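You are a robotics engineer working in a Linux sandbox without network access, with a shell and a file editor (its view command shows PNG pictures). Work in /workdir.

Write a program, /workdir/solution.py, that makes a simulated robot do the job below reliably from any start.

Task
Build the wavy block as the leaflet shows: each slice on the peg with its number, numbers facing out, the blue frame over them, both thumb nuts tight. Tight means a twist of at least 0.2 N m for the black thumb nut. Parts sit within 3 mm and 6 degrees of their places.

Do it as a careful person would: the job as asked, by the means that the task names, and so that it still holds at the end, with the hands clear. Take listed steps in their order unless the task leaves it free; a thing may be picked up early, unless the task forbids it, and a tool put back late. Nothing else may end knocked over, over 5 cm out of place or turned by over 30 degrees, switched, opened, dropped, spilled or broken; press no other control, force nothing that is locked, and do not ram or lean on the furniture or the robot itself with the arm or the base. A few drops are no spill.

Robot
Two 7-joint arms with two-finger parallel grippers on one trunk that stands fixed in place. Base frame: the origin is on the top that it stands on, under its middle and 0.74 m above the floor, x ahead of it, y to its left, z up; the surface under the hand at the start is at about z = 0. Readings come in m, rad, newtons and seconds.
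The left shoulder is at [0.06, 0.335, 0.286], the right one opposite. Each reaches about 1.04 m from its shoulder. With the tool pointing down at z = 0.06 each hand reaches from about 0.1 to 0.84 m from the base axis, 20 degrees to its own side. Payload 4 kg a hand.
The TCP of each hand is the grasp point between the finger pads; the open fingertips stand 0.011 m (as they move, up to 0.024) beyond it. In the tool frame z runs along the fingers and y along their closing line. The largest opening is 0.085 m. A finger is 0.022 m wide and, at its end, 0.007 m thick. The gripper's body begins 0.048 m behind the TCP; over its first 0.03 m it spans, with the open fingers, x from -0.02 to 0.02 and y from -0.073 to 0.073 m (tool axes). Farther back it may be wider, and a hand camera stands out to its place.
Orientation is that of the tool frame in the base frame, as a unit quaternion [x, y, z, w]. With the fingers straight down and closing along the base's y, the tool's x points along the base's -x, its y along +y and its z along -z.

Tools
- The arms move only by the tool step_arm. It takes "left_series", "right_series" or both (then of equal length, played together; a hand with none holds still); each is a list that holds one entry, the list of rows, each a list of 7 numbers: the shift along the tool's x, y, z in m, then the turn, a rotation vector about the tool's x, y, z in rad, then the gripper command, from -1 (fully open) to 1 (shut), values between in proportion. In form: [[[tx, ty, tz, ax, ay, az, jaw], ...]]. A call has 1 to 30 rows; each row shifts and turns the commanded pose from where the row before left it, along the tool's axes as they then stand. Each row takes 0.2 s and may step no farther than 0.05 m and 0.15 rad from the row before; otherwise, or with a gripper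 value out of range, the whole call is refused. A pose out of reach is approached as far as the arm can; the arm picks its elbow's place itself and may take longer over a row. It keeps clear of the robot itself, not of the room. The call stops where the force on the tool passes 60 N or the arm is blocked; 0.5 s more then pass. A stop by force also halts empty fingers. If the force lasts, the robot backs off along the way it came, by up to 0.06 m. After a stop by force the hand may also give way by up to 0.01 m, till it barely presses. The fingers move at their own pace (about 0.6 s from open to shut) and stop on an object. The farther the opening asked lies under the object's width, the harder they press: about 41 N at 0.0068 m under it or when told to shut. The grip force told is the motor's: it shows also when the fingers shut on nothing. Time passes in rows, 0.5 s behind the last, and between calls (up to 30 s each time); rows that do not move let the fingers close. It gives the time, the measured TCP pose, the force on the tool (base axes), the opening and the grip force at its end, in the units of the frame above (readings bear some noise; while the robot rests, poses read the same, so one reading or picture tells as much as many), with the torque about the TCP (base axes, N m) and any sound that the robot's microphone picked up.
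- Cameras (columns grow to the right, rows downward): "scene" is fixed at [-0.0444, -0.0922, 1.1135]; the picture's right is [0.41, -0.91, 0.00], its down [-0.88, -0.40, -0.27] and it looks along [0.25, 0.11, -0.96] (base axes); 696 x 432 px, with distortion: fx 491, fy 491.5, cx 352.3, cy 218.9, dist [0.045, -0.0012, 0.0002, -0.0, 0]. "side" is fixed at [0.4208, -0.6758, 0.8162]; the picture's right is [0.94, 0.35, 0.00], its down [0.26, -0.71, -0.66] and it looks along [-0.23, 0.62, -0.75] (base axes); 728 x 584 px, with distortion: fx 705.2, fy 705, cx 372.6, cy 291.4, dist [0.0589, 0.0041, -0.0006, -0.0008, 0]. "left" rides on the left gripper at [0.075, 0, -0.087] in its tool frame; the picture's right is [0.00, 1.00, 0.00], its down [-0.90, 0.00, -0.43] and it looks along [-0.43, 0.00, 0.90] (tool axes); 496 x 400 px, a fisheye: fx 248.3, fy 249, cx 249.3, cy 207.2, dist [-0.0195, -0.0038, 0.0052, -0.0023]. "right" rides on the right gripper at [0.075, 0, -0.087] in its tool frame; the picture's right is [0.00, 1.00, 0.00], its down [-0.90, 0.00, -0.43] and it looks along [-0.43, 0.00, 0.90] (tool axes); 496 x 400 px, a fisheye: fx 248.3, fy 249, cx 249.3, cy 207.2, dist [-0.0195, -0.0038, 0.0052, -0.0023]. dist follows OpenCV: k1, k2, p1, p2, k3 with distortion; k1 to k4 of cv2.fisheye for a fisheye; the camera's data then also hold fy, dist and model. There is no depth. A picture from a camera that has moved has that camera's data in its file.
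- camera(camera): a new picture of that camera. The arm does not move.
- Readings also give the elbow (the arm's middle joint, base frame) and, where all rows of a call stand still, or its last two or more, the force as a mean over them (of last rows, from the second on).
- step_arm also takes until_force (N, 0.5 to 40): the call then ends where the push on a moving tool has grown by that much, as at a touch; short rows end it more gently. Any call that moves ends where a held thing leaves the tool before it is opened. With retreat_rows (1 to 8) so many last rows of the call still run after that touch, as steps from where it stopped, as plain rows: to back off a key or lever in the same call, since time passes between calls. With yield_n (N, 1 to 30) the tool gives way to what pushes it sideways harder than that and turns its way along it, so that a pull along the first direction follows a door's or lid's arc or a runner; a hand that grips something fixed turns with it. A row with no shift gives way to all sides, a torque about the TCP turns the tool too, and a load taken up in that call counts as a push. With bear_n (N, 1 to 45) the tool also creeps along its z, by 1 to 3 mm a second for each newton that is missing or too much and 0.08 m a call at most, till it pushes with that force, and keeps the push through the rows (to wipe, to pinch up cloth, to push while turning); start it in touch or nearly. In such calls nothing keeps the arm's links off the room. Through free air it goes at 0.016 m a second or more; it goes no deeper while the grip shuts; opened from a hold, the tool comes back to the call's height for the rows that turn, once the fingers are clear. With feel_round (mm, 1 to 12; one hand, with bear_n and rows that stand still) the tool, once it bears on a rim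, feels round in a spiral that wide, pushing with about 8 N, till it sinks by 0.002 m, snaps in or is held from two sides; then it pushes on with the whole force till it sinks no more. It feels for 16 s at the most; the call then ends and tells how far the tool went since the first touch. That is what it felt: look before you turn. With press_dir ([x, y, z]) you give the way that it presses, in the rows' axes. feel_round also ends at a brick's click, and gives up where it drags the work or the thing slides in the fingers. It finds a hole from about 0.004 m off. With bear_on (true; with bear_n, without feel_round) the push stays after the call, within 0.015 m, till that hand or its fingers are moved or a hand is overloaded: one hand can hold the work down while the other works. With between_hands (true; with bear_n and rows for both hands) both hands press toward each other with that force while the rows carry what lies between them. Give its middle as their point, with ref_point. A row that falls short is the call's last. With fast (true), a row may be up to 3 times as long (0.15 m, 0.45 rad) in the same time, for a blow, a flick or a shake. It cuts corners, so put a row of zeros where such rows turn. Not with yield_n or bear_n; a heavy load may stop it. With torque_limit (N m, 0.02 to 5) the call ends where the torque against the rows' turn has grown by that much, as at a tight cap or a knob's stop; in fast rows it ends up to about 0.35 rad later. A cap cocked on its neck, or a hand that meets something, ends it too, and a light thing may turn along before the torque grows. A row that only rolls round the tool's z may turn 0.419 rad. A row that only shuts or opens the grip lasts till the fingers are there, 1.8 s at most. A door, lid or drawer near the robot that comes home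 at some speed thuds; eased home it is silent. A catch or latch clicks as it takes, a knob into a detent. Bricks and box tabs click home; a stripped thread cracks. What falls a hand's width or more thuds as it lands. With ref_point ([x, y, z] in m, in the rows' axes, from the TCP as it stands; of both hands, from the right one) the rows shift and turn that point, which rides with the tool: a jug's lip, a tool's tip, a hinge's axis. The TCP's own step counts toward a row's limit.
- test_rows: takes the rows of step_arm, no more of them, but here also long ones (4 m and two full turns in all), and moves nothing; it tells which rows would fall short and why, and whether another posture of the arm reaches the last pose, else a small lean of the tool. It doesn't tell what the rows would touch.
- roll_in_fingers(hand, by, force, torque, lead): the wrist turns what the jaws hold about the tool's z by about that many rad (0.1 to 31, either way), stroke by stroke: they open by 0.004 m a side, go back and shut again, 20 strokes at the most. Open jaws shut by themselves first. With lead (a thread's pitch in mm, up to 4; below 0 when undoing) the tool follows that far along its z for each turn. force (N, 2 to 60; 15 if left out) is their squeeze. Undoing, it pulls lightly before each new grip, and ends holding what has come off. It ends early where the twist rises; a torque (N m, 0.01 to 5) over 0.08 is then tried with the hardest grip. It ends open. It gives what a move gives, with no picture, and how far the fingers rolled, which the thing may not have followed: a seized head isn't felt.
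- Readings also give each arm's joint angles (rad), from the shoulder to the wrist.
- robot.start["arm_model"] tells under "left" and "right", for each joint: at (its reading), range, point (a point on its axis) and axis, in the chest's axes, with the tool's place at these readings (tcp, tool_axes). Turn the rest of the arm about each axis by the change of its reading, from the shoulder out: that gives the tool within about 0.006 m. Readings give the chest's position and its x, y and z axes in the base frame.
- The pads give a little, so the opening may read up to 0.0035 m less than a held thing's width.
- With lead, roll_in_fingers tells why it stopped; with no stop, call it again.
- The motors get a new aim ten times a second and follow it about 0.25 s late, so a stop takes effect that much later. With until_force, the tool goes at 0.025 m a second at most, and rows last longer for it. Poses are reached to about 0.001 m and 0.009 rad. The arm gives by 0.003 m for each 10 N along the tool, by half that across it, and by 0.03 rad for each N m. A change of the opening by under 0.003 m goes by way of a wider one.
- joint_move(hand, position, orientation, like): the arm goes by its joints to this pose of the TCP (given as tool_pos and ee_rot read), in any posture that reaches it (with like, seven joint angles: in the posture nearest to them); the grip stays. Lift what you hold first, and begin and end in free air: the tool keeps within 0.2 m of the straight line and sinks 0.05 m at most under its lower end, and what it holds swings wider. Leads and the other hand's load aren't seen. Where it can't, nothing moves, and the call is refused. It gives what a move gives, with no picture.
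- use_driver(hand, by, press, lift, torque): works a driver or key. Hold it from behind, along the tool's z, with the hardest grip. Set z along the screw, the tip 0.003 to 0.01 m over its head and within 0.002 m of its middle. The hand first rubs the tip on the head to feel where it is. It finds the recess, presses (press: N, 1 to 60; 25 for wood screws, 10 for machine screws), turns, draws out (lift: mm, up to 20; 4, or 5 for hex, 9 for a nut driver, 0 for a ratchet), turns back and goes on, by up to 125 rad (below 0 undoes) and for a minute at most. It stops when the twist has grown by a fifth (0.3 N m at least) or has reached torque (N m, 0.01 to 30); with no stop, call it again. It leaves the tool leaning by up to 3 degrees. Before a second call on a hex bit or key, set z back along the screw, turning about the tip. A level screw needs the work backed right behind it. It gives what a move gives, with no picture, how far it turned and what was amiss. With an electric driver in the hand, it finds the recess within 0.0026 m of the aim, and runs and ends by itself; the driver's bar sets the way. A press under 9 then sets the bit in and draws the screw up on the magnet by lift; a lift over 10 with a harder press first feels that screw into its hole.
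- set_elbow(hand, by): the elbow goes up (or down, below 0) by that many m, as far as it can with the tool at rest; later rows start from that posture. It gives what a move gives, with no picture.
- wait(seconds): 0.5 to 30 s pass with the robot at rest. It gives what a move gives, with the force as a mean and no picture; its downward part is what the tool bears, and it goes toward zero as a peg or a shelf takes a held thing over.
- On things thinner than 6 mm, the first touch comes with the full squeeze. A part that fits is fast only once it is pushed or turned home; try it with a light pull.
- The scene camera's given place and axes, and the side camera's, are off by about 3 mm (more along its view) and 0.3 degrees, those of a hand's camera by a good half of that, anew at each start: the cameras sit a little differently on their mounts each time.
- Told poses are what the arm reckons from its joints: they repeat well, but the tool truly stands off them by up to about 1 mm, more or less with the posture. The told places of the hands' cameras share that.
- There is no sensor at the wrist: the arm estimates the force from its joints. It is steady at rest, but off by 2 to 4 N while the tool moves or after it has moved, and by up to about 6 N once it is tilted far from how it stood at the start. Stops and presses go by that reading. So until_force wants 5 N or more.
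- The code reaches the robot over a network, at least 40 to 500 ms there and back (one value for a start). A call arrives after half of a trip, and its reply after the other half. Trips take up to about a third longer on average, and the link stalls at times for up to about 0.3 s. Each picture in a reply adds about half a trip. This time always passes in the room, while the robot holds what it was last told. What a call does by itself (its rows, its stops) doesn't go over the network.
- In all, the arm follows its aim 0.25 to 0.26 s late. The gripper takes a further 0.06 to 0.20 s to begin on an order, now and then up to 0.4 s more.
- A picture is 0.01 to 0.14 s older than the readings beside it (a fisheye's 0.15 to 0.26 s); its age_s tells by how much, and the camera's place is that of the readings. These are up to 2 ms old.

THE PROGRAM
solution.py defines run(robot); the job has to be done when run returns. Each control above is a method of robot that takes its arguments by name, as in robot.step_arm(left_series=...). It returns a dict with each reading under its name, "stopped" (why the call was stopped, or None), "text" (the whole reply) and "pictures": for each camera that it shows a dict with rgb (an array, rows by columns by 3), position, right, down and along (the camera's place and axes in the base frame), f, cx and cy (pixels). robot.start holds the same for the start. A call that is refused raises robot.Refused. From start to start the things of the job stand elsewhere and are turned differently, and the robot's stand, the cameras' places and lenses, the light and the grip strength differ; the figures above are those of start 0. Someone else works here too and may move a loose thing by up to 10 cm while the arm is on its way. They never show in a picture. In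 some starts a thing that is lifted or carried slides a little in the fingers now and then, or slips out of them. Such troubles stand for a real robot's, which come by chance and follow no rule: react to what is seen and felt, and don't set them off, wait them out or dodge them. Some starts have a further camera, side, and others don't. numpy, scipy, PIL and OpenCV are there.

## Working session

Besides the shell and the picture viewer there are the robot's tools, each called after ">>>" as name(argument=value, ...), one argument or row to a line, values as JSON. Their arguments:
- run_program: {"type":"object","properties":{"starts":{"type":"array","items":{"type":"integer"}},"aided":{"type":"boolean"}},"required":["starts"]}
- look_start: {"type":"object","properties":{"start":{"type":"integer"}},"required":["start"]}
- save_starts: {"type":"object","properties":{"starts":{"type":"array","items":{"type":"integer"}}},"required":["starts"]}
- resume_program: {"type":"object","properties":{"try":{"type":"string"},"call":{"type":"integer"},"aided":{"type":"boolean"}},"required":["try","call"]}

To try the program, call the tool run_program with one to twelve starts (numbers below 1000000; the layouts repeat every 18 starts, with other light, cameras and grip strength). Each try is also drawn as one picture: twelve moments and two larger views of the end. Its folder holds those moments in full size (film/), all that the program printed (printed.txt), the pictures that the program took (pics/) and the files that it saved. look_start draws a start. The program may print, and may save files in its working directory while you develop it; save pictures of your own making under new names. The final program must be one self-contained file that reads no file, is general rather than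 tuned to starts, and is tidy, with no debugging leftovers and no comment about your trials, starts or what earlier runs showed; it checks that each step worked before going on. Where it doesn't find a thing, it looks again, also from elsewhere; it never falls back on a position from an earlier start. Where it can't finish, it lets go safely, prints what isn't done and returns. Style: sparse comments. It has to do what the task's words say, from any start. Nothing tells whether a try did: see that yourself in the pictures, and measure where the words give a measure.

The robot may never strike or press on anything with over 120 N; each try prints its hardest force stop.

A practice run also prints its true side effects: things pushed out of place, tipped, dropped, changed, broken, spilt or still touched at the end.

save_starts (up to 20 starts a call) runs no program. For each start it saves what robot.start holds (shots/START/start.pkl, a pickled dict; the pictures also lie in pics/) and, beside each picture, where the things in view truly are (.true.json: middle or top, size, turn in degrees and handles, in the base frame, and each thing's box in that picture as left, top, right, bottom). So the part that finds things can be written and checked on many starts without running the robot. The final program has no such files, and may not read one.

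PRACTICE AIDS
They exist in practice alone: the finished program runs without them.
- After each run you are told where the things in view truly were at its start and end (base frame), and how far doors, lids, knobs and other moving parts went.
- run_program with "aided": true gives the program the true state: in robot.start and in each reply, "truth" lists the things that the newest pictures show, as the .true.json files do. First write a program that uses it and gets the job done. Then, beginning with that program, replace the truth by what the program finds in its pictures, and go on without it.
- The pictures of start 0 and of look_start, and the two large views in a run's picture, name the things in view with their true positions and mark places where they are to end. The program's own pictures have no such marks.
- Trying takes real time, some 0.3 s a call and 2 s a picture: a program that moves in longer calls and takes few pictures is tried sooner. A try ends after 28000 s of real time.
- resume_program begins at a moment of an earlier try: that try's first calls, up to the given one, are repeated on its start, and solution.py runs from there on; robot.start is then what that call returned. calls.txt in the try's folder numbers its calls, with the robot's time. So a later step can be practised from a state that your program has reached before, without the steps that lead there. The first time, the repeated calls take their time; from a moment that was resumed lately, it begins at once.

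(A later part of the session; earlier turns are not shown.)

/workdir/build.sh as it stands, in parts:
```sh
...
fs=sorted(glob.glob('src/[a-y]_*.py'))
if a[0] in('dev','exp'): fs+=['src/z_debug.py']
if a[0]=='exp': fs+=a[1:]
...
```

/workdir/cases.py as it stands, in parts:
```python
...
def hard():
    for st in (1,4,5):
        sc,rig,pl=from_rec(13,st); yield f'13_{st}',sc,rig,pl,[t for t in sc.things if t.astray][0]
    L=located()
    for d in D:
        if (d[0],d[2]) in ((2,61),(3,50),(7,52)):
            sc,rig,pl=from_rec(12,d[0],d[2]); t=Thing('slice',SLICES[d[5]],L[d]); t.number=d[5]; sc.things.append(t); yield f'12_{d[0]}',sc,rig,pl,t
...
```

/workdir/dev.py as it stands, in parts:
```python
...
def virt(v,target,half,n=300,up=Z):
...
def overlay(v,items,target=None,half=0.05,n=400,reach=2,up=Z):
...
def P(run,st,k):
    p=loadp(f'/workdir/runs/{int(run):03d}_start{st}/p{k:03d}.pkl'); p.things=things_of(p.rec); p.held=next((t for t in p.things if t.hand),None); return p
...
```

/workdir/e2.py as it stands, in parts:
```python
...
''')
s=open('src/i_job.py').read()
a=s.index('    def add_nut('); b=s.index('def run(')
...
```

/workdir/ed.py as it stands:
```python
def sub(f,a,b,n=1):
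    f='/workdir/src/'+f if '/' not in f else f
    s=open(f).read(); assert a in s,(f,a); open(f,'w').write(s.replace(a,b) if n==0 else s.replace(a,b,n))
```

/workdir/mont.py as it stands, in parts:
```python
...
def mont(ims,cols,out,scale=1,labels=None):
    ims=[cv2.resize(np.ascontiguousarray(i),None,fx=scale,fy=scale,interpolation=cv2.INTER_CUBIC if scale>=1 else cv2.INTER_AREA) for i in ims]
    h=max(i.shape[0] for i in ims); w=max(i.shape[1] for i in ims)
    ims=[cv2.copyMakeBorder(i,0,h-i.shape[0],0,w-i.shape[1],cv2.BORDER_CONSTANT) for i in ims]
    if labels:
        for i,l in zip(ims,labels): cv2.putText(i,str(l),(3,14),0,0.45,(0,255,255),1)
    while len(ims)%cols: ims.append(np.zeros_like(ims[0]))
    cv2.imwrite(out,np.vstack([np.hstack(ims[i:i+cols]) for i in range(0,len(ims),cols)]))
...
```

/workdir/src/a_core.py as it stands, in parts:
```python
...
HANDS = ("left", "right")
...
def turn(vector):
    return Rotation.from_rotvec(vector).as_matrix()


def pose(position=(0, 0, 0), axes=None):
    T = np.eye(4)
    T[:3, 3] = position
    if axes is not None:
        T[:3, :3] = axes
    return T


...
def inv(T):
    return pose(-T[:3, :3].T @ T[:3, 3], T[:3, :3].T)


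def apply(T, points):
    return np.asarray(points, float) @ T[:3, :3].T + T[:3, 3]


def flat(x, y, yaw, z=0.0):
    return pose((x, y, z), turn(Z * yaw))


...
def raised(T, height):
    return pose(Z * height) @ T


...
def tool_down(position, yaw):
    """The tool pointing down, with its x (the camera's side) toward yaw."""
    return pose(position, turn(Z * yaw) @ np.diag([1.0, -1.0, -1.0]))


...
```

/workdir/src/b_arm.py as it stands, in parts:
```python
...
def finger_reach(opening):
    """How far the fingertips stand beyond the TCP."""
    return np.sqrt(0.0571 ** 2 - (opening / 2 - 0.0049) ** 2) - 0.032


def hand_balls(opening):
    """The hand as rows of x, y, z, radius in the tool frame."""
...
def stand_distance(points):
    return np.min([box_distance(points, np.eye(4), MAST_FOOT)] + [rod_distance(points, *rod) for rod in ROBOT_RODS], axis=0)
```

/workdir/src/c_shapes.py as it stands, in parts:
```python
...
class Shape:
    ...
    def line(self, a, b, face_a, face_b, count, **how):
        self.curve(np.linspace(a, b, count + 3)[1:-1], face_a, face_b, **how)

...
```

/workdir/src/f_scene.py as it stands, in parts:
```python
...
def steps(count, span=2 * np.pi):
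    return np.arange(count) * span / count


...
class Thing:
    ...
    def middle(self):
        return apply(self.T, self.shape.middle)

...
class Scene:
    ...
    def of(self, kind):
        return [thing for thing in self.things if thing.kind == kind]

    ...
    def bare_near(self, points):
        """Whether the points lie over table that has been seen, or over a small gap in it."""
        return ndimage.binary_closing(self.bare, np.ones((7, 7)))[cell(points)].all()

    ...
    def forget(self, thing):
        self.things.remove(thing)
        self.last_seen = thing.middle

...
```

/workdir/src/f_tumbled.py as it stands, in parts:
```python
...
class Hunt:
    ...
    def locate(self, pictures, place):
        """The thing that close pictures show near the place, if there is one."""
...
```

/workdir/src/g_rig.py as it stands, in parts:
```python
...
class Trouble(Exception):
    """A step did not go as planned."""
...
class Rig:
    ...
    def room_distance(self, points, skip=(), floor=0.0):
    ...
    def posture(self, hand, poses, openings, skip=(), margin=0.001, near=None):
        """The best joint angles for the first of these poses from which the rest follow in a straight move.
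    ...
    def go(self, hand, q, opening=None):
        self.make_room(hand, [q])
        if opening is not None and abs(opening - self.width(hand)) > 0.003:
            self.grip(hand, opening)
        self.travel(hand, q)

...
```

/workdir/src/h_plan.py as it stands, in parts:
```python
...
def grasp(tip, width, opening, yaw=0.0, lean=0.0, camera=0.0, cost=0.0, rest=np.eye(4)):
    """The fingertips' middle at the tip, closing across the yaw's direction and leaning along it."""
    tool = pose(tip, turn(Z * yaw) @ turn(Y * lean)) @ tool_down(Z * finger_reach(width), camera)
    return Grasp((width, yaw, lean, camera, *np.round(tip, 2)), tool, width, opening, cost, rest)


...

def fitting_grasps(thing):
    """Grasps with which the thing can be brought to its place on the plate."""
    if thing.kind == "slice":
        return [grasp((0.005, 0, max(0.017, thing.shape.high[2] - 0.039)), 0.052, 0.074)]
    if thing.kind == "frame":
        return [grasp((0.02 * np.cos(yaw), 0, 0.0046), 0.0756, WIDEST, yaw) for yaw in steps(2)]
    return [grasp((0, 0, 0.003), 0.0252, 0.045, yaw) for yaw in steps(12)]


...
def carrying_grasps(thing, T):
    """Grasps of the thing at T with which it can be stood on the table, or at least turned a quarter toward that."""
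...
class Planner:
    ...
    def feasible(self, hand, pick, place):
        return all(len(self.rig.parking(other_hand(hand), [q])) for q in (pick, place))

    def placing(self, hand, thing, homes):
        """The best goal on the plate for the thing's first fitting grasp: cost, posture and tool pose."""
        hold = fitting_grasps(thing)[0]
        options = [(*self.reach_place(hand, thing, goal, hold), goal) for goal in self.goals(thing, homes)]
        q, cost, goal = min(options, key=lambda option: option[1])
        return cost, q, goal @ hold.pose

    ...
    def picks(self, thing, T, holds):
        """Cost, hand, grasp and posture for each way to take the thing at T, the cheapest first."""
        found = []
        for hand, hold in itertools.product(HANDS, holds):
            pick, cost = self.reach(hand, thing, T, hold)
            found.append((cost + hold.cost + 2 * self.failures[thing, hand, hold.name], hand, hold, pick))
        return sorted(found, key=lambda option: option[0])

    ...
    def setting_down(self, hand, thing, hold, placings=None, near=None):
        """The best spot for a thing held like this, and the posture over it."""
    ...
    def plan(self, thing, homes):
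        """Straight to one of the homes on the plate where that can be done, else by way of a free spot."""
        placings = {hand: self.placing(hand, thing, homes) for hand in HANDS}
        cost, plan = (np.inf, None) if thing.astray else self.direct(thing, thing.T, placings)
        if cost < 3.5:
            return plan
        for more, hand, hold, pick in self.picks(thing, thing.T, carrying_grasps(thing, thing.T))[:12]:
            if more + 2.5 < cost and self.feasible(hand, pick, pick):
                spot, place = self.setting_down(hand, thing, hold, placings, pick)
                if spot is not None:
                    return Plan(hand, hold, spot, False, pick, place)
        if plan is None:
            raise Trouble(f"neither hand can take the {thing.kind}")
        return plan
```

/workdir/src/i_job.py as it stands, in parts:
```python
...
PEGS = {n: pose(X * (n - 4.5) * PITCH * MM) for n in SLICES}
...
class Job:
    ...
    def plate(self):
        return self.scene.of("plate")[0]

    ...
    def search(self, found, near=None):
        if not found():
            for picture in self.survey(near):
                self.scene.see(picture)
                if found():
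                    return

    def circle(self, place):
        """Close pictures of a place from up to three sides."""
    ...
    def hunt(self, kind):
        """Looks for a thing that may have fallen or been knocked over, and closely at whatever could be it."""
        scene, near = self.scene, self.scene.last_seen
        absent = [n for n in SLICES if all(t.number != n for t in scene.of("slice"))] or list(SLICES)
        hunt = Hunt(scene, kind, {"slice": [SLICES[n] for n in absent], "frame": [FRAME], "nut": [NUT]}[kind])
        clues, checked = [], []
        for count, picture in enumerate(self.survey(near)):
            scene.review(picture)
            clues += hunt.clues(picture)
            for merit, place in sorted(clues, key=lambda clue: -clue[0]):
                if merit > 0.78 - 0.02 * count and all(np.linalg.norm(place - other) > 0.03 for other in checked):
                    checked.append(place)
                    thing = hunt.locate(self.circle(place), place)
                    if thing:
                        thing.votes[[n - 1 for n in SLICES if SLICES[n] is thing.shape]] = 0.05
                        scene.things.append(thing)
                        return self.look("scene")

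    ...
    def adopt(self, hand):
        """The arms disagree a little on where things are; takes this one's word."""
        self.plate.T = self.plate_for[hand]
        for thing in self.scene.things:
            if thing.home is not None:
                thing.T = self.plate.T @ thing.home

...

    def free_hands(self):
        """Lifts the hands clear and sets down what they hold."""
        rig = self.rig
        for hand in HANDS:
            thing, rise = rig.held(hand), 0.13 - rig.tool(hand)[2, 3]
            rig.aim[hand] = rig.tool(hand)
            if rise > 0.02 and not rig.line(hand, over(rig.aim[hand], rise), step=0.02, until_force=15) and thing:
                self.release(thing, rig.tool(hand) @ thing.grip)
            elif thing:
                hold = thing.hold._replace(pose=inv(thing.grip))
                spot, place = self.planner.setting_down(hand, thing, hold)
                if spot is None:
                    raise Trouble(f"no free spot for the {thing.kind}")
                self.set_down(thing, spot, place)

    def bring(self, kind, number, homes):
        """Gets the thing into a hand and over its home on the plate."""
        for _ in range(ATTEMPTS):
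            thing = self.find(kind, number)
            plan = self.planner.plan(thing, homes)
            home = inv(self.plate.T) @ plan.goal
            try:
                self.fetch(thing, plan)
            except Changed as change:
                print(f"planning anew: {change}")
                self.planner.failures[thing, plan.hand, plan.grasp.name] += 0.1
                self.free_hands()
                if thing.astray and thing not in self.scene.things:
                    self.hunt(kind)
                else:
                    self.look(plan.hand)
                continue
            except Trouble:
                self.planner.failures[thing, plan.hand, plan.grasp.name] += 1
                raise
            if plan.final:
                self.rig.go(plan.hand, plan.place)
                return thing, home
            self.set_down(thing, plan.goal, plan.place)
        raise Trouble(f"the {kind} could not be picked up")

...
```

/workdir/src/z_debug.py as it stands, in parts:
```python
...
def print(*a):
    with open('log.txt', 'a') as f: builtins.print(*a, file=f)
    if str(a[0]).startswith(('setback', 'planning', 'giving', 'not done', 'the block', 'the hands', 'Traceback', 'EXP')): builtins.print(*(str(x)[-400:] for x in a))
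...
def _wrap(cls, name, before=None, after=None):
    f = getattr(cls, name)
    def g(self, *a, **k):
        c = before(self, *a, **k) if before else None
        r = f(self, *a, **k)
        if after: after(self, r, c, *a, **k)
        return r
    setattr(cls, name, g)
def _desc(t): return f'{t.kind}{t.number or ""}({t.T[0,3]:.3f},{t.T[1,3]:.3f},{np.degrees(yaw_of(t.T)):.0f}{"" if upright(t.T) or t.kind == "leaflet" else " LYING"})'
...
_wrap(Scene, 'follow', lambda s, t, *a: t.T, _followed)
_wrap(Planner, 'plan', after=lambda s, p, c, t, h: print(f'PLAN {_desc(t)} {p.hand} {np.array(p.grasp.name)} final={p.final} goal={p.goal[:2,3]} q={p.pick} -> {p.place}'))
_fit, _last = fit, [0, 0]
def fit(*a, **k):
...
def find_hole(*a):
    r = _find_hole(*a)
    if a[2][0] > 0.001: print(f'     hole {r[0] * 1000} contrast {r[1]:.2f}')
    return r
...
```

```bash
cd /workdir; sed -n '735,800p' runs/013_start8/log.txt | cut -c1-210; echo ...; sed -n '940,1010p' runs/013_start8/log.txt | cut -c1-210
```

```text
EXP drop nut [0.3252 0.0208 0.1542] call 477
   #478 940.4 step_arm right  p=[0.3252, 0.0211, 0.1546] F=[0.6, -0.9, -0.8] w=0.0 q7=2.443  
setback: the nut slipped out of the fingers
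   #479 941.9 step_arm right  p=[0.3251, 0.0211, 0.1545] F=[0.8, -1.1, -0.5] w=0.0851 q7=2.443  
   #480 943.5 joint_move right  p=[0.32, 0.0219, 0.1997] F=[-0.2, -1.1, -1.6] w=0.0851 q7=2.229  
   picture p160 right (#481) cpu=113
     hole [-0.2 -2.   0. ] contrast 0.01
     hole [-1.8  0.4  0. ] contrast 0.01
     hole [-2.6 -6.   0. ] contrast 0.01
     hole [ 7.8 -8.   0. ] contrast 0.34
     hole [ 7.8 -0.2  0. ] contrast 0.01
     hole [7.8 7.8 0. ] contrast 0.33
     hole [7.6 7.8 0. ] contrast 0.02
     hole [7.8 3.8 0. ] contrast 0.46
     hole [ 7.6 -7.   0. ] contrast 0.02
     hole [ 7.8 -3.8  0. ] contrast 0.49
     hole [-5.6  7.8  0. ] contrast 0.37
     hole [ 7.8 -8.   0. ] contrast 0.31
     hole [7.8 6.6 0. ] contrast 0.32
     hole [ 7.8 -1.   0. ] contrast 0.38
     hole [-6. -8.  0.] contrast 0.41
     hole [ 7.8 -7.   0. ] contrast 0.37
     hole [-7.2  7.8  0. ] contrast 0.33
     hole [7.8 7.8 0. ] contrast 0.32
     hole [-6.6  3.8  0. ] contrast 0.47
     hole [7.8 3.4 0. ] contrast 0.45
     hole [2.6 1.8 0. ] contrast 0.34
     hole [-8.  -5.8  0. ] contrast 0.14
     hole [-6. -4.  0.] contrast 0.58
     hole [-7.8  1.2  0. ] contrast 0.28
     hole [-6.6 -8.   0. ] contrast 0.34
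     hole [-5.6  7.8  0. ] contrast 0.44
     hole [-5.6 -1.   0. ] contrast 0.51
     hole [ 3.  -4.2  0. ] contrast 0.47
     hole [-5.8 -7.2  0. ] contrast 0.49
     hole [4.6 5.  0. ] contrast 0.06
     hole [-6.4  6.6  0. ] contrast 0.33
     hole [-8.   4.8  0. ] contrast 0.20
     hole [-6.2  3.4  0. ] contrast 0.49
     hole [-2.4  1.8  0. ] contrast 0.34
     hole [ 3.4 -2.4  0. ] contrast 0.01
     hole [7.8 3.8 0. ] contrast 0.32
     hole [ 1.  -4.2  0. ] contrast 0.35
     hole [7.8 1.  0. ] contrast 0.49
     hole [-8.   7.4  0. ] contrast 0.27
     hole [-8.  -7.6  0. ] contrast 0.27
     hole [-1.6 -2.4  0. ] contrast 0.18
     hole [ 0.  -4.4  0. ] contrast 0.51
     hole [ 0.8 -1.   0. ] contrast 0.49
     hole [-3.2 -0.2  0. ] contrast 0.05
     hole [2.4 6.4 0. ] contrast 0.06
     hole [7.8 4.6 0. ] contrast 0.31
     hole [-8.   4.4  0. ] contrast 0.20
     hole [1.6 2.  0. ] contrast 0.33
     hole [ 4.2 -6.   0. ] contrast 0.01
     hole [ 2.  -4.2  0. ] contrast 0.34
     hole [5. 7. 0.] contrast 0.62
     hole [ 5. -8.  0.] contrast 0.62
     hole [ 6.2 -5.8  0. ] contrast 0.21
     hole [ 6.  -1.2  0. ] contrast 0.81
     hole [-2.8 -7.6  0. ] contrast 0.28
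     hole [ 7.8 -5.4  0. ] contrast 0.28
     hole [-7.2  4.6  0. ] contrast 0.31
     hole [4.  4.2 0. ] contrast 0.32
     hole [4.4 7.8 0. ] contrast 0.57
     hole [ 1.6 -8.   0. ] contrast 0.01
...
     hole [6.8 3.  0. ] contrast 0.23
     hole [4.2 0.8 0. ] contrast 0.27
     hole [-3.   2.8  0. ] contrast 0.27
     hole [7.8 0.8 0. ] contrast 0.24
     hole [7.8 2.6 0. ] contrast 0.26
     hole [5.8 0.8 0. ] contrast 0.28
     hole [2.  2.8 0. ] contrast 0.28
     hole [5.4 0.6 0. ] contrast 0.30
     hole [7.8 2.  0. ] contrast 0.29
     hole [6.2 0.4 0. ] contrast 0.39
     hole [-3.4 -8.   0. ] contrast 0.35
     hole [-6.6  3.6  0. ] contrast 0.38
     hole [ 7.2 -7.6  0. ] contrast 0.31
     hole [6.2 4.4 0. ] contrast 0.38
     hole [-3.2 -7.8  0. ] contrast 0.39
     hole [-8.   4.4  0. ] contrast 0.36
     hole [ 7.8 -7.8  0. ] contrast 0.35
     hole [-0.4  4.4  0. ] contrast 0.37
     hole [ 7.2 -7.6  0. ] contrast 0.38
     hole [-1.6  4.6  0. ] contrast 0.38
     hole [-7.8 -7.6  0. ] contrast 0.38
     hole [-1.4  4.4  0. ] contrast 0.38
LOCATED [0.2792 0.1003 0.0108] ('nut(0.279,0.102,-0)', array([0.2793, 0.1018, 0.0081]), 'tilt', np.float64(0.0))
   picture p164 scene (#488) cpu=117
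     see: new ['nut(0.410,-0.399,-0)'] gone [] missing []
PLAN nut(0.279,0.102,-0) right [0.0252 0.5236 0.     0.     0.     0.     0.    ] final=True goal=[0.1906 0.1748] q=[ 1.0982  0.6152  0.      1.6526 -0.      0.8729 -0.5746] -> [ 1.3144  0.6414  0.      1.4723 
   #489 965.2 step_arm right  p=[0.2946, 0.1132, 0.15] F=[0.6, -0.7, 1.0] w=0.0451 q7=-0.384  
   #490 966.8 joint_move right  p=[0.279, 0.1019, 0.1179] F=[0.8, -0.4, 0.2] w=0.0451 q7=-0.583  
   picture p165 right (#491) cpu=120
     hole [ 0.2 -0.   0. ] contrast 1.26
     follow nut(0.280,0.102,-0) moved [0.2 -0.3 0.0 | 0.0 -0.0 0.0] there=True support 0.66
   #492 969.2 step_arm right  p=[0.2792, 0.1013, 0.0459] F=[0.8, 0.2, 0.1] w=0.0451 q7=-0.583  
   picture p166 right (#493) cpu=121
     hole [-0.2  0.4  0. ] contrast 1.65
     follow nut(0.279,0.101,-0) moved [-0.1 -0.6 -0.1 | 0.0 -0.0 -0.0] there=True support 0.55
   #494 971.0 step_arm right {'until_force': 10} p=[0.2792, 0.1011, 0.0281] F=[-0.2, 0.2, -0.7] w=0.0451 q7=-0.583  
   picture p167 right (#495) cpu=121
     hole [-0.   0.4  0. ] contrast 1.70
     follow nut(0.279,0.101,-0) moved [-0.1 0.2 -0.1 | 0.0 -0.0 0.0] there=True support 0.48
   #496 972.8 step_arm right  p=[0.2792, 0.1011, 0.0281] F=[0.4, 0.7, -0.6] w=0.0255 q7=-0.585  
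   #497 974.2 step_arm right  p=[0.2791, 0.1004, 0.1184] F=[0.5, -0.1, -1.8] w=0.0255 q7=-0.585  
   #498 981.3 joint_move right  p=[0.2167, 0.1571, 0.1414] F=[1.3, -1.3, -1.0] w=0.0255 q7=1.538  
   #499 982.8 step_arm right  p=[0.1805, 0.1835, 0.142] F=[1.0, -1.5, -1.4] w=0.0455 q7=1.457  
EXP drop nut [0.1805 0.1835 0.142 ] call 499
   #500 984.2 step_arm right  p=[0.1802, 0.1833, 0.1419] F=[1.1, -1.4, -1.4] w=0.0 q7=1.459  
setback: the nut slipped out of the fingers
   #501 985.8 step_arm right  p=[0.1802, 0.1833, 0.1419] F=[1.1, -1.5, -1.1] w=0.0851 q7=1.459  
   #502 987.2 joint_move right  p=[0.1804, 0.1834, 0.2] F=[0.3, 0.4, -2.4] w=0.0851 q7=1.473  
   picture p168 right (#503) cpu=121
     see: new [] gone ['nut(0.410,-0.399,-0)'] missing []
     hole [-0.4 -7.4  0. ] contrast 0.45
     hole [-0.2 -8.   0. ] contrast 0.40
     hole [-1.2  5.   0. ] contrast 0.25
     hole [-0.4  0.6  0. ] contrast 0.25
     hole [-1.2  5.4  0. ] contrast 0.24
     hole [-0.4 -0.2  0. ] contrast 0.23
     hole [-1.   2.8  0. ] contrast 0.25
     hole [-0.2  6.2  0. ] contrast 0.30
     hole [-0.8 -1.4  0. ] contrast 0.29
     hole [ 0. -8.  0.] contrast 0.29
     hole [-0.8  2.6  0. ] contrast 0.25
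     hole [0.  4.8 0. ] contrast 0.33
     hole [-1.   7.8  0. ] contrast 0.37
     hole [ 0.  -1.4  0. ] contrast 0.47
     hole [-0.6 -5.2  0. ] contrast 0.45
     hole [ 5.  -5.8  0. ] contrast 0.02
     hole [-5.8 -7.4  0. ] contrast 0.25
     hole [-5.6 -8.   0. ] contrast 0.20
     hole [ 6.2 -2.4  0. ] contrast 0.06
     hole [ 4.6 -6.2  0. ] contrast 0.06
     hole [2.4 7.8 0. ] contrast 0.22
```

```bash
cd /workdir; sed -n '1255,1470p' runs/013_start8/log.txt | grep -v "joint_move" | cut -c1-230
```

```text
     hole [-4.2 -3.6  0. ] contrast 0.20
     hole [ 6.2 -0.2  0. ] contrast 0.27
     hole [2.8 7.8 0. ] contrast 0.17
     hole [5.2 4.4 0. ] contrast 0.42
     clues []
   picture p171 scene (#507) cpu=127
     clues [(0.74, [0.567, 0.18]), (0.68, [-0.044, -0.099]), (0.64, [-0.056, -0.132])]
   #509 1011.0 step_arm left  p=[-0.1147, 0.6313, 0.3234] F=[-1.8, -1.2, 0.1] w=0.0847 q7=0.365  
   picture p172 left (#512) cpu=128
LOCATED [0.5672 0.1797 0.0097] ('nut(0.570,0.177,90 LYING)', array([0.57  , 0.184 , 0.0176]), 'tilt', np.float64(114.0))
   picture p173 scene (#513) cpu=129
PLAN nut(0.457,-0.327,-0) right [0.0252 5.236  0.     0.     0.     0.     0.    ] final=True goal=[0.1906 0.1748] q=[ 0.0034  0.4641  0.      1.9512 -0.      0.7263 -1.0505] -> [ 1.3144  0.6414  0.      1.4723 -0.0018  1.027   2.
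   #514 1024.6 step_arm right  p=[0.3923, -0.2261, 0.3234] F=[0.5, -0.7, -0.8] w=0.0451 q7=-1.634  
   picture p174 right (#516) cpu=131
     hole [ 1.  -0.4  0. ] contrast 0.02
     follow nut(0.457,-0.327,-0) moved [0.0 0.0 0.0 | 0.0 0.0 0.0] there=False support 0.02
     see: new [] gone ['nut(0.457,-0.327,-0)'] missing []
     see: new [] gone ['nut(0.457,-0.327,-0)'] missing []
planning anew: the nut is not as it seemed
   picture p175 right (#517) cpu=135
PLAN nut(0.281,-0.349,0) left [ 0.0252  1.0472  0.2618  0.     -0.     -0.      0.    ] final=False goal=[ 0.35   -0.3516] q=[ 1.1598  1.0174  0.      0.8431 -0.2291  1.1313 -2.1243] -> [ 1.0688  1.1378  0.      0.5779 -0.2321  1.
   #519 1041.7 step_arm left  p=[0.5269, 0.2492, 0.1998] F=[-1.9, -1.4, -0.9] w=0.0414 q7=-2.25  
   picture p176 left (#523) cpu=140
     hole [-0. -0.  0.] contrast 1.53
     follow nut(0.281,-0.349,-0) moved [0.0 -0.3 -0.0 | 0.0 -0.0 -0.0] there=True support 0.67
   #524 1052.1 step_arm left  p=[0.2837, -0.3455, 0.0474] F=[-1.3, -2.0, 0.4] w=0.0414 q7=-2.091  
   picture p177 left (#525) cpu=141
     hole [-0.2 -0.4  0. ] contrast 1.57
     follow nut(0.281,-0.349,-0) moved [0.0 0.6 0.1 | 0.0 -0.0 -0.0] there=True support 0.53
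   #526 1054.1 step_arm left {'until_force': 10} p=[0.2838, -0.3443, 0.0284] F=[-1.1, -1.1, 1.7] w=0.0414 q7=-2.08  
   picture p178 left (#527) cpu=141
     hole [-0.2 -0.6  0. ] contrast 1.62
     follow nut(0.281,-0.348,0) moved [-0.1 0.2 0.3 | -0.0 0.0 0.0] there=True support 0.46
   #528 1055.9 step_arm left  p=[0.284, -0.3444, 0.0288] F=[-0.8, -1.5, 1.6] w=0.0259 q7=-2.08  
   #529 1057.3 step_arm left  p=[0.2832, -0.3439, 0.1184] F=[-1.0, -2.1, -0.1] w=0.0259 q7=-2.122  
   picture p179 left (#531) cpu=141
   #532 1061.1 step_arm left  p=[0.3521, -0.3475, 0.0425] F=[-0.9, -1.8, 1.2] w=0.0259 q7=-2.026  
   #533 1062.1 step_arm left  p=[0.3522, -0.348, 0.0369] F=[-1.1, -1.0, 1.2] w=0.0259 q7=-2.025  
   #534 1064.2 step_arm left {'until_force': 6} p=[0.3521, -0.3479, 0.0285] F=[-0.4, -1.8, 2.2] w=0.0259 q7=-2.021 stopped in row 5 (left hand): TOUCH's line, as far along as the tool got 
   #535 1065.3 step_arm left  p=[0.352, -0.3478, 0.0283] F=[-1.0, -1.1, 2.0] w=0.04 q7=-2.021  
   #536 1066.8 step_arm left  p=[0.3525, -0.3476, 0.1185] F=[-1.3, -1.2, -1.0] w=0.04 q7=-2.065  
PLAN nut(0.350,-0.352,0) right [0.0252 4.7124 0.     0.     0.     0.     0.    ] final=True goal=[0.1909 0.1746] q=[-0.0786  0.2843  0.      2.2756 -0.      0.5818 -1.4922] -> [ 1.3138  0.6418  0.      1.4719 -0.0018  1.0277  2.3
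   picture p180 right (#540) cpu=141
     hole [-0.  -0.2  0. ] contrast 1.29
     follow nut(0.350,-0.353,0) moved [0.3 -1.6 0.0 | -0.0 -0.0 0.0] there=True support 0.70
   #541 1077.9 step_arm right  p=[0.3499, -0.3527, 0.0449] F=[1.3, -0.4, 0.2] w=0.0451 q7=-1.456  
   picture p181 right (#542) cpu=142
     hole [-0. -0.  0.] contrast 1.47
     follow nut(0.350,-0.353,0) moved [-0.4 0.2 0.1 | -0.0 -0.0 -0.0] there=True support 0.57
   #543 1079.9 step_arm right {'until_force': 10} p=[0.3493, -0.3526, 0.0276] F=[0.2, -0.2, 0.4] w=0.0451 q7=-1.452  
   picture p182 right (#544) cpu=143
     hole [0.2 0.4 0. ] contrast 1.38
     follow nut(0.350,-0.354,0) moved [-0.1 -0.8 0.2 | -0.0 -0.0 -0.0] there=True support 0.54
   #545 1082.0 step_arm right  p=[0.3494, -0.3527, 0.0278] F=[0.2, -0.1, 0.1] w=0.0255 q7=-1.452  
   #546 1083.4 step_arm right  p=[0.3497, -0.3531, 0.1184] F=[0.6, -0.6, -0.9] w=0.0255 q7=-1.459  
   #550 1102.3 step_arm right  p=[0.191, 0.175, 0.0918] F=[0.8, 0.7, -0.5] w=0.0255 q7=2.346  
   picture p183 right (#551) cpu=143
     hole [-0.2 -0.4  0. ] contrast 0.94
     plate [0.9 -0.7 -0.4 | 0.0 -0.0 0.1] support 0.95
   #552 1103.9 step_arm right {'until_force': 8} p=[0.191, 0.1748, 0.0811] F=[0.3, 0.4, 0.3] w=0.0255 q7=2.346  
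   picture p184 right (#553) cpu=143
     hole [0.2 0.2 0. ] contrast 0.97
     plate [0.2 -0.7 0.0 | 0.0 0.0 0.1] support 0.95
   #554 1105.4 step_arm right {'until_force': 8} p=[0.1899, 0.1745, 0.0755] F=[1.0, 0.6, -0.5] w=0.0255 q7=2.344  
   #555 1107.8 step_arm right {'until_force': 6} p=[0.191, 0.1748, 0.0678] F=[0.6, -0.5, -0.7] w=0.0255 q7=2.342 stopped in row 6 (right hand): TOUCH's line, as far along as the tool got 
   #556 1114.9 step_arm right {'bear_n': 5, 'torque_limit': 0.3} p=[0.19, 0.1748, 0.0672] F=[0.6, -3.2, 4.5] w=0.0255 q7=-1.206  
   #557 1117.1 step_arm right {'until_force': 7} p=[0.19, 0.1749, 0.0672] F=[0.4, -1.6, -0.7] w=0.0255 q7=-1.22 stopped in row 7 (right hand): TOUCH's line, as far along as the tool got 
   #558 1118.4 step_arm right  p=[0.19, 0.1749, 0.0672] F=[0.3, -1.4, -0.7] w=0.0344 q7=-1.22  
   #559 1119.4 step_arm right {'until_force': 10} p=[0.1907, 0.1744, 0.0647] F=[0.6, -1.4, -0.7] w=0.0344 q7=-1.241  
   #560 1180.7 roll_in_fingers right {'by': 31, 'force': 20, 'torque': 0.34, 'lead': 1.0} p=[0.1907, 0.1741, 0.0626] F=[-0.2, -0.7, 0.7] w=0.0381 q7=-1.347  {'fingers rolled': 12.217, 'strokes': 5}
   #561 1181.7 step_arm right {'until_force': 10} p=[0.1902, 0.1746, 0.0644] F=[0.2, -0.8, 0.0] w=0.0381 q7=-1.347  
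   #562 1243.0 roll_in_fingers right {'by': 31, 'force': 20, 'torque': 0.34, 'lead': 1.0} p=[0.1905, 0.1749, 0.063] F=[1.1, -0.9, -0.1] w=0.0385 q7=-2.8  {'fingers rolled': 14.312, 'strokes': 6}
   #563 1244.0 step_arm right {'until_force': 10} p=[0.1911, 0.1742, 0.0638] F=[0.8, -0.7, -0.4] w=0.0385 q7=-2.808  
   #564 1308.9 roll_in_fingers right {'by': 31, 'force': 20, 'torque': 0.34, 'lead': 1.0} p=[0.1905, 0.175, 0.0629] F=[0.5, -1.1, 0.3] w=0.0385 q7=-1.04 the twist at the wrist rose to the torque asked for {'fingers rolled': 10.996
   picture p185 right (#565) cpu=143
     plate [-0.2 -0.3 0.2 | -0.0 0.0 0.0] support 0.81
NUT HEIGHT 0.5
   #566 1310.9 step_arm right  p=[0.1909, 0.1755, 0.1535] F=[0.8, -0.9, -1.2] w=0.0385 q7=-1.042  
PLAN nut(0.570,0.177,90 LYING) left [ 0.0252  0.      1.5708  0.     -0.01    0.      0.01  ] final=False goal=[0.56   0.2484] q=[ 0.5366  0.8457  0.9     1.593   2.0563 -1.3187 -0.864 ] -> [0.1479 0.6393 0.     1.5961 0.     0.90
setback: no free way for the left hand
PLAN nut(0.570,0.177,90 LYING) left [0.0252 0.     1.5708 0.     0.     0.     0.01  ] final=False goal=[0.5    0.2784] q=[ 0.5313  0.834   0.9     1.5872  2.0699 -1.3263 -0.8714] -> [0.1    0.5131 0.     1.8141 0.     0.8144 0.68
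setback: no free way for the left hand
PLAN nut(0.570,0.177,90 LYING) left [ 0.0252  0.      1.5708  0.     -0.01    0.      0.01  ] final=False goal=[0.56   0.2484] q=[ 0.5366  0.8457  0.9     1.593   2.0563 -1.3187 -0.864 ] -> [0.1401 0.6516 0.     1.5712 0.     0.91
   picture p186 left (#572) cpu=160
     follow nut(0.570,0.177,90 LYING) moved [0.0 0.0 0.0 | 0.0 0.0 0.0] there=False support 0.03
     see: new [] gone ['nut(0.570,0.177,90 LYING)'] missing ['nut']
     see: new [] gone ['nut(0.570,0.177,90 LYING)'] missing ['nut']
planning anew: the nut is not as it seemed
   #573 1354.4 step_arm left  p=[0.5697, 0.1934, 0.1227] F=[-2.1, -0.7, -0.1] w=0.0851 q7=-0.883  
   picture p187 left (#577) cpu=168
     clues [(0.76, [0.365, 0.142])]
   picture p188 scene (#578) cpu=170
     clues []
   picture p189 left (#580) cpu=173
   picture p190 left (#582) cpu=173
   picture p191 left (#584) cpu=173
LOCATED [0.3648 0.1416 0.0007] ('nut(0.372,0.153,-132 LYING)', array([0.3673, 0.1474, 0.0131]), 'tilt', np.float64(90.0))
   picture p192 scene (#585) cpu=174
PLAN nut(0.372,0.153,-132 LYING) left [ 0.0252  0.      1.0472  3.1416 -0.      0.      0.01  ] final=False goal=[0.32   0.1284] q=[1.0134 0.4864 0.     2.096  0.7004 0.8463 0.7514] -> [ 1.3308  1.0398  0.45    1.4616  0.1842  1.5
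   #586 1400.2 step_arm left  p=[0.3552, 0.1242, 0.1496] F=[-1.5, -1.6, -1.2] w=0.0425 q7=1.489  
   picture p193 left (#588) cpu=178
     follow nut(0.373,0.153,-132 LYING) moved [0.1 -0.7 -0.6 | 0.8 -0.0 -0.0] there=True support 0.58
   #589 1405.7 step_arm left  p=[0.357, 0.135, 0.0572] F=[-1.5, -1.0, -2.1] w=0.0425 q7=0.574  
   picture p194 left (#590) cpu=179
     follow nut(0.373,0.153,-129 LYING) moved [0.2 0.4 0.0 | 2.9 -0.0 -0.0] there=True support 0.53
   #591 1407.8 step_arm left {'until_force': 10} p=[0.3581, 0.1337, 0.0335] F=[-0.9, -2.3, -1.1] w=0.0425 q7=0.504  
   picture p195 left (#592) cpu=179
     follow nut(0.372,0.153,-127 LYING) moved [0.3 0.6 0.4 | 1.8 0.0 -0.0] there=True support 0.48
   #593 1410.1 step_arm left  p=[0.3585, 0.1343, 0.0336] F=[-1.0, -1.6, -1.1] w=0.0252 q7=0.518  
   #594 1414.5 step_arm left {'until_force': 15} p=[0.3584, 0.1341, 0.1239] F=[-2.1, -2.2, -1.6] w=0.0252 q7=0.724  
   picture p196 left (#598) cpu=179
   #599 1430.3 step_arm left  p=[0.3202, 0.1078, 0.0386] F=[0.0, -1.5, 0.1] w=0.0252 q7=-2.59  
   #600 1431.3 step_arm left  p=[0.3202, 0.1082, 0.0319] F=[-0.3, -1.9, 0.4] w=0.0252 q7=-2.594  
   #601 1433.3 step_arm left {'until_force': 6} p=[0.3203, 0.1083, 0.0236] F=[0.0, -0.7, 0.7] w=0.0252 q7=-2.597 stopped in row 5 (left hand): TOUCH's line, as far along as the tool got 
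   #602 1434.5 step_arm left  p=[0.3203, 0.1083, 0.0235] F=[0.1, -1.4, 0.1] w=0.0392 q7=-2.597  
   #603 1435.8 step_arm left  p=[0.3204, 0.1075, 0.1143] F=[0.2, -1.1, 0.2] w=0.0392 q7=-2.539  
PLAN nut(0.320,0.128,-90) left [0.0252 3.6652 0.     0.     0.     0.     0.    ] final=True goal=[ 0.19   -0.0536] q=[ 0.6562  0.3491  0.      2.1629  0.      0.6295 -2.7506] -> [ 1.2402  0.4194  0.      1.882  -0.0015  0.8413 -2
   #604 1437.2 step_arm left  p=[0.3206, 0.1075, 0.1138] F=[0.3, -1.3, -1.3] w=0.0451 q7=-2.541  
   picture p197 left (#607) cpu=180
     hole [-0.2 -0.   0. ] contrast 1.20
     follow nut(0.320,0.129,-90) moved [-0.3 -0.2 0.0 | -0.0 0.0 -0.0] there=True support 0.70
   #608 1444.5 step_arm left  p=[0.3197, 0.1283, 0.0451] F=[-2.5, -1.2, -0.8] w=0.0451 q7=-2.716  
   picture p198 left (#609) cpu=181
     hole [-0. -0.  0.] contrast 1.40
     follow nut(0.320,0.129,-90) moved [-0.1 0.4 0.1 | -0.0 0.0 -0.0] there=True support 0.55
   #610 1446.4 step_arm left {'until_force': 10} p=[0.3206, 0.129, 0.0273] F=[-1.3, -1.9, 0.3] w=0.0451 q7=-2.705  
   picture p199 left (#611) cpu=181
     hole [0.2 0.2 0. ] contrast 1.30
     follow nut(0.320,0.129,-90) moved [-0.3 -0.3 0.2 | -0.0 0.0 -0.0] there=True support 0.44
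   #612 1448.7 step_arm left  p=[0.3207, 0.1289, 0.0275] F=[-1.4, -2.0, -0.1] w=0.0255 q7=-2.705  
   #613 1450.1 step_arm left  p=[0.3203, 0.1288, 0.1184] F=[-2.0, -2.2, -0.7] w=0.0255 q7=-2.71  
   #615 1453.6 step_arm left  p=[0.1906, -0.0541, 0.0915] F=[-1.7, -3.1, 0.0] w=0.0252 q7=-2.271  
   picture p200 left (#616) cpu=181
     hole [1.4 1.  0. ] contrast 1.56
     plate [-0.1 0.3 -0.0 | 0.0 0.0 0.0] support 0.85
   #617 1455.4 step_arm left {'until_force': 8} p=[0.1909, -0.0523, 0.0806] F=[-2.2, -1.1, -0.5] w=0.0252 q7=-2.278  
   picture p201 left (#618) cpu=181
     hole [0. 0. 0.] contrast 1.59
     plate [0.1 0.3 0.1 | 0.0 -0.0 0.0] support 0.83
   #619 1457.0 step_arm left {'until_force': 8} p=[0.1909, -0.0519, 0.0739] F=[-1.5, -1.3, 1.1] w=0.0252 q7=-2.267  
   #620 1458.9 step_arm left {'until_force': 6} p=[0.1903, -0.0536, 0.0651] F=[-3.4, -2.5, 4.0] w=0.0252 q7=-2.262  
   #621 1466.0 step_arm left {'bear_n': 5, 'torque_limit': 0.3} p=[0.1899, -0.0541, 0.0643] F=[0.3, -0.4, 4.4] w=0.0252 q7=1.014  
   #622 1468.2 step_arm left {'until_force': 7} p=[0.1899, -0.0541, 0.0643] F=[1.6, -1.5, -0.3] w=0.0252 q7=1.012 stopped in row 7 (left hand): TOUCH's line, as far along as the tool got 
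   #623 1469.3 step_arm left  p=[0.1884, -0.0544, 0.0646] F=[-1.6, -2.4, -0.5] w=0.034 q7=1.028  
   #624 1470.3 step_arm left {'until_force': 10} p=[0.1886, -0.0545, 0.0646] F=[-1.4, -2.8, -0.7] w=0.034 q7=1.035  
   #625 1531.5 roll_in_fingers left {'by': 31, 'force': 20, 'torque': 0.34, 'lead': 1.0} p=[0.1903, -0.0544, 0.063] F=[-0.8, -1.6, 0.1] w=0.0385 q7=2.84  {'fingers rolled': 14.486, 'strokes': 6}
   #626 1532.4 step_arm left {'until_force': 10} p=[0.1897, -0.0537, 0.0639] F=[-0.9, -1.7, 0.4] w=0.0385 q7=2.854  
   #627 1600.6 roll_in_fingers left {'by': 31, 'force': 20, 'torque': 0.34, 'lead': 1.0} p=[0.1899, -0.0541, 0.063] F=[-0.8, -1.9, -0.2] w=0.0389 q7=2.499  {'fingers rolled': 12.165, 'strokes': 6}
   #628 1601.6 step_arm left {'until_force': 10} p=[0.1901, -0.0542, 0.0638] F=[-2.0, -2.2, -1.0] w=0.0389 q7=2.515  
   #629 1640.7 roll_in_fingers left {'by': 31, 'force': 20, 'torque': 0.34, 'lead': 1.0} p=[0.1898, -0.0541, 0.0631] F=[-0.9, -1.6, 0.2] w=0.0392 q7=0.492 the twist at the wrist rose to the torque asked for {'fingers rolled': 3.80
   picture p202 left (#630) cpu=181
     plate [-0.1 0.5 0.2 | 0.0 -0.0 0.0] support 0.56
NUT HEIGHT 1.5
   #631 1642.8 step_arm left  p=[0.1894, -0.0543, 0.1532] F=[-0.6, -1.9, -1.0] w=0.0392 q7=0.609  
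   #632 1644.2 step_arm left  p=[0.1899, -0.0544, 0.2204] F=[-1.0, -1.8, 0.2] w=0.0392 q7=0.684  
   #633 1645.2 step_arm right  p=[0.4078, -0.3282, 0.3232] F=[0.8, -1.8, -1.0] w=0.0385 q7=-1.033  
the block is built
```

```bash
cd /workdir; grep -v "hole \[" runs/013_start0/log.txt | grep -n -A24 "EXP drop nut \[ 0.2925" | cut -c1-200; cat > t33.py <<'E'
from dev import *
import re
L=[l for l in open('runs/013_start0/log.txt') if 'hole [' not in l]
i=[k for k,l in enumerate(L) if 'EXP drop nut [ 0.2925' in l][0]
ks=[int(m[1]) for l in L[i:i+30] for m in [re.search(r'picture p(\d+)',l)] if m][:6]
ims=[];lab=[]
for k in ks:
    p=P(13,0,k); ims.append(virt(p,(0.288,0.011,0.07),0.07,300)[0]); lab.append(p.name)
mont(ims,3,'v/a.png',1,lab)
E
python3 t33.py
```

```text
780:EXP drop nut [ 0.2925 -0.0214  0.1488] call 515
781-   #516 1042.9 step_arm right  p=[0.2925, -0.0214, 0.1485] F=[-0.6, -0.4, -2.4] w=0.0 q7=1.264  
782-setback: the nut slipped out of the fingers
783-   #517 1044.3 step_arm right  p=[0.2926, -0.0214, 0.1485] F=[-0.5, -0.1, -1.8] w=0.0851 q7=1.264  
784-   #518 1045.6 joint_move right  p=[0.292, -0.0208, 0.2004] F=[0.5, -1.2, -0.2] w=0.0851 q7=1.288  
785-   picture p184 right (#519) cpu=118
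786-     clues [(0.69, [0.616, -0.303]), (0.67, [0.308, -0.33]), (0.67, [0.311, -0.349]), (0.64, [0.299, -0.28])]
787-   picture p185 scene (#520) cpu=119
788-     clues [(0.75, [-0.038, -0.034]), (0.65, [0.008, 0.373])]
789-   #521 1059.5 joint_move right  p=[0.2928, -0.021, 0.1995] F=[0.1, -0.5, 0.2] w=0.0851 q7=-1.852  
790-   picture p186 right (#522) cpu=121
791-     clues [(0.63, [0.506, 0.489]), (0.62, [-0.03, 0.271]), (0.6, [0.45, 0.463])]
792-   #523 1064.5 joint_move right  p=[0.0235, -0.0858, 0.2003] F=[0.5, -0.7, 0.2] w=0.0851 q7=-2.423  
793-   picture p187 right (#524) cpu=124
794-   #525 1066.5 joint_move right  p=[0.0353, -0.1, 0.2659] F=[-0.1, -0.3, -2.0] w=0.0851 q7=-2.332  
795-   #526 1076.1 joint_move right  p=[0.0107, -0.1858, 0.177] F=[-0.9, -1.8, -0.5] w=0.0851 q7=0.723  
796-   #527 1080.9 joint_move right  p=[-0.0777, -0.1035, 0.2] F=[1.2, -1.4, -3.3] w=0.0851 q7=2.059  
797-   picture p188 right (#528) cpu=124
798-LOCATED [-0.0376 -0.0338  0.0053] None
799-   picture p189 scene (#529) cpu=124
800-     clues [(0.61, [0.008, 0.372]), (0.61, [0.009, 0.379])]
801-   #530 1088.0 joint_move left  p=[0.4876, 0.353, 0.3245] F=[1.5, -1.0, 0.9] w=0.0848 q7=-1.604  
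802-   #531 1091.8 joint_move left  p=[0.2411, -0.0209, 0.3004] F=[1.8, -0.1, 0.4] w=0.0848 q7=-0.6  
803-   picture p190 left (#532) cpu=127
804-     clues [(0.6, [0.402, 0.653])]
```

View /workdir/v/a.png

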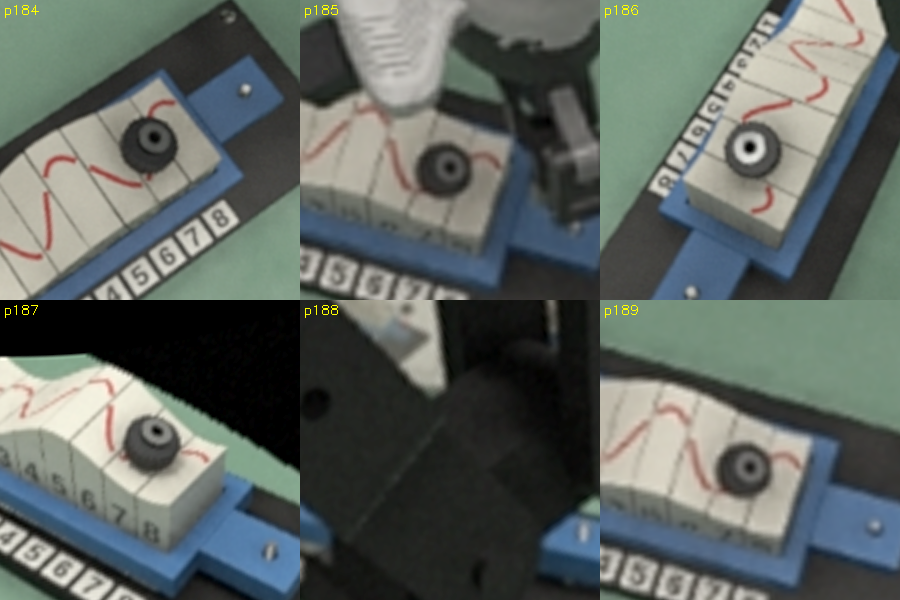

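```bash
cd /workdir; python3 - <<'E'
from ed import sub
sub('src/h_plan.py','''        if plan is None:
            raise Trouble(f"neither hand can take the {thing.kind}")
        return plan''','''        return plan

    def shifts(self, thing):
        """Clear ways along the table to places where the thing can be taken, the best first."""
        points, options = apply(thing.T, thing.shape.balls[:, :3]), []
        for length, yaw in itertools.product((0.03, 0.06, 0.1), steps(16)):
            shift = length * turn(Z * yaw) @ X
            path = points + np.linspace(0, 1, 7)[:, None, None] * shift
            room = np.minimum(self.rig.room_distance(path, [thing], -1), stand_distance(path)).min(1)
            if room.min() > min(room[0], 0.016) - 0.001 and self.scene.bare_near(path[-1]):
                options.append((length - 3 * min(room[-1], 0.05), shift))
        holds = carrying_grasps(thing, thing.T)
        for _, shift in sorted(options, key=lambda option: option[0]):
            if sum(pick[0] < np.inf for pick in self.picks(thing, pose(shift) @ thing.T, holds)) > 1:
                yield shift

    def pull(self, thing):
        """A way to draw the thing out of a tight place under the shut fingertips: hand, posture, touch, shift."""
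        top, balls = np.r_[thing.middle[:2], apply(thing.T, thing.shape.points)[:, 2].max()], hand_balls(0)
        for shift, lean in ((shift, lean) for shift in self.shifts(thing) for lean in (0, 0.4, 0.7, 1.0)):
            options = []
            for hand, yaw, camera in itertools.product(HANDS, steps(12), steps(4 if lean else 1)):
                tool = flat(0, 0, yaw) @ pose(axes=turn(Y * lean)) @ tool_down((0, 0, 0), camera)
                tool[:3, 3] = top - finger_reach(0) * tool[:3, 2]
                tool = raised(tool, top[2] - (apply(tool, balls[:, :3])[:, 2] - balls[:, 3]).min())
                path = [drawn_back(tool), tool, pose(shift / 2) @ tool, pose(shift) @ tool, drawn_back(pose(shift) @ tool)]
                q, cost = self.rig.posture(hand, path, (0,), [thing])
                options += [(cost + self.rig.random.uniform(0, 0.3), hand, q, tool)] * bool(cost < np.inf)
            for _, hand, q, tool in sorted(options, key=lambda option: option[0]):
                if self.feasible(hand, q, q):
                    return hand, q, tool, shift
        raise Trouble(f"neither hand can get at the {thing.kind}")''')
sub('src/h_plan.py','''def fitting_grasps(thing):''','''def drawn_back(tool, height=0.07):
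    return tool @ pose(Z * height / tool[2, 2])


def fitting_grasps(thing):''')
sub('src/h_plan.py','''else by way of a free spot."""''','''else by way of a free spot, else None."""''')
sub('src/i_job.py','''            home = inv(self.plate.T) @ plan.goal
''','''            if plan is None:
                self.pull_clear(thing)
                continue
            home = inv(self.plate.T) @ plan.goal
''')
sub('src/i_job.py','''    def free_hands(self):''','''    def pull_clear(self, thing):
        rig = self.rig
        hand, q, touch, shift = self.planner.pull(thing)
        self.adopt(hand)
        rig.go(hand, q, 0)
        if rig.line(hand, drawn_back(touch, 0.012), until_force=8):
            rig.line(hand, raised(touch, -0.008), step=0.002, until_force=6)
        if rig.state["stopped"]:
            rig.line(hand, raised(rig.aim[hand], -0.001))
            rig.line(hand, pose(shift) @ rig.aim[hand], step=0.005, until_force=20)
            thing.T = pose((rig.tool(hand) - touch)[:3, 3] * (1, 1, 0)) @ thing.T
        rig.line(hand, drawn_back(rig.aim[hand]))
        self.scene.forget(thing)
        self.hunt(thing.kind)

    def free_hands(self):''')
sub('src/i_job.py','''                    thing = hunt.locate(self.circle(place), place)
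                    if thing:''','''                    pictures = self.circle(place)
                    thing = len(pictures) > 1 and hunt.locate(pictures, place)
                    if thing:''')
sub('src/z_debug.py','''lambda s, p, c, t, h: print(f'PLAN {_desc(t)} {p.hand}''','''lambda s, p, c, t, h: print('NO PLAN' if p is None else f'PLAN {_desc(t)} {p.hand}''')
sub('src/z_debug.py','''    if a[2][0] > 0.001: print''','''    if 0.001 < a[2][0] < 0.0075: print''')
sub('src/z_debug.py','''_fit, _last = fit''','''_wrap(Planner, 'pull', after=lambda s, r, c, t: print(f'PULL {_desc(t)} {r[0]} tilt {np.degrees(np.arccos(-r[2][2, 2])):.0f} shift {r[3]}'))
_fit, _last = fit''')
E
cat > t34.py <<'E'
from cases import *
for name,sc,rig,pl,t in hard():
    t0=time.time()
    try:
        h,q,tool,shift=pl.pull(t); print(name,t.middle,h,'tilt',np.degrees(np.arccos(-tool[2,2])).round(),tool[:3,2].round(2),'shift',shift,q.round(2),f'{time.time()-t0:.0f}s')
        t.T=pose(shift)@t.T; t.number=t.number or 2
        p=pl.plan(t,[PEGS[t.number]]); print('    then',p and (p.hand,np.array(p.grasp.name).round(2)))
    except Trouble as e: print(name,e,f'{time.time()-t0:.0f}s')
E
python3 t34.py
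```

```text
13_1 [0.473  0.0208 0.0099] left tilt 0.0 [ 0.  0. -1.] shift [-0.0554 -0.023   0.    ] [0.64 0.68 0.   1.54 0.   0.92 1.45] 0s
    then ('left', array([0.05, 0.  , 0.79, 0.  , 0.  , 0.  , 0.02]))
13_4 [0.2124 0.3856 0.0105] right tilt 23.0 [-0.19  0.34 -0.92] shift [-0.0212 -0.0212  0.    ] [ 1.19  0.94  0.    1.08 -0.4   0.91 -0.45] 2s
    then None
13_5 [0.1049 0.0507 0.0087] right tilt 0.0 [ 0.  0. -1.] shift [0.03 0.   0.  ] [ 1.45  0.45  0.    2.   -0.    0.69  2.74] 0s
    then ('right', array([ 0.05,  0.  ,  1.57,  3.14, -0.01,  0.  ,  0.02]))
12_2 [ 0.0927 -0.0285  0.0093] left tilt 23.0 [-0.39  0.   -0.92] shift [ 0.023  -0.0554  0.    ] [ 1.08  0.53  0.    1.95 -0.45  0.91  2.39] 1s
    then ('left', array([0.05, 0.  , 1.57, 3.14, 0.  , 0.  , 0.04]))
12_3 [0.0794 0.0106 0.009 ] left tilt 40.0 [-0.64  0.   -0.76] shift [0.06 0.   0.  ] [ 0.82  0.68  0.    1.89 -0.54  1.15 -0.45] 1s
    then ('left', array([ 0.05,  0.  , -1.05,  0.  ,  0.  ,  0.  ,  0.02]))
12_7 neither hand can get at the slice 1s
```

```bash
cd /workdir; cat > t35.py <<'E'
from cases import *
for name,sc,rig,pl,t in hard():
    if name=='13_4':
        t.T=pose((-0.0212,-0.0212,0))@t.T
        for c,h,hold,q in pl.picks(t,t.T,carrying_grasps(t,t.T))[:4]:
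            print(c,h,np.array(hold.name).round(2),q, q is not None and pl.feasible(h,q,q))
            if q is not None:
                pls={hand:pl.placing(hand,t,[PEGS[7]]) for hand in HANDS}
                print(pl.setting_down(h,t,hold,pls,q))
    if name=='12_7':
        print(list(pl.shifts(t)))
        p=P(12,7,52); mont([overlay(p,[(t.shape,t.T)]+[(o.shape,o.T) for o in sc.of('frame')],t.middle,0.14,500)],1,'v/a.png',1,['x'])
E
python3 t35.py
```

```text
4.002139219126487 right [ 0.05  0.    1.57  0.   -0.01  0.    0.03] [ 1.3866  1.1935  0.      0.4324  0.0042  1.5133 -1.1899] True
(None, None)
4.027608364145385 right [0.05 0.   1.57 0.   0.   0.   0.03] [ 1.3866  1.1915  0.      0.4131  0.0042  1.5347 -1.1898] True
(None, None)
inf left [0.05 0.   0.52 0.   0.   0.   0.02] None False
inf left [0.05 0.   0.52 3.14 0.   0.   0.02] None False
[]
```

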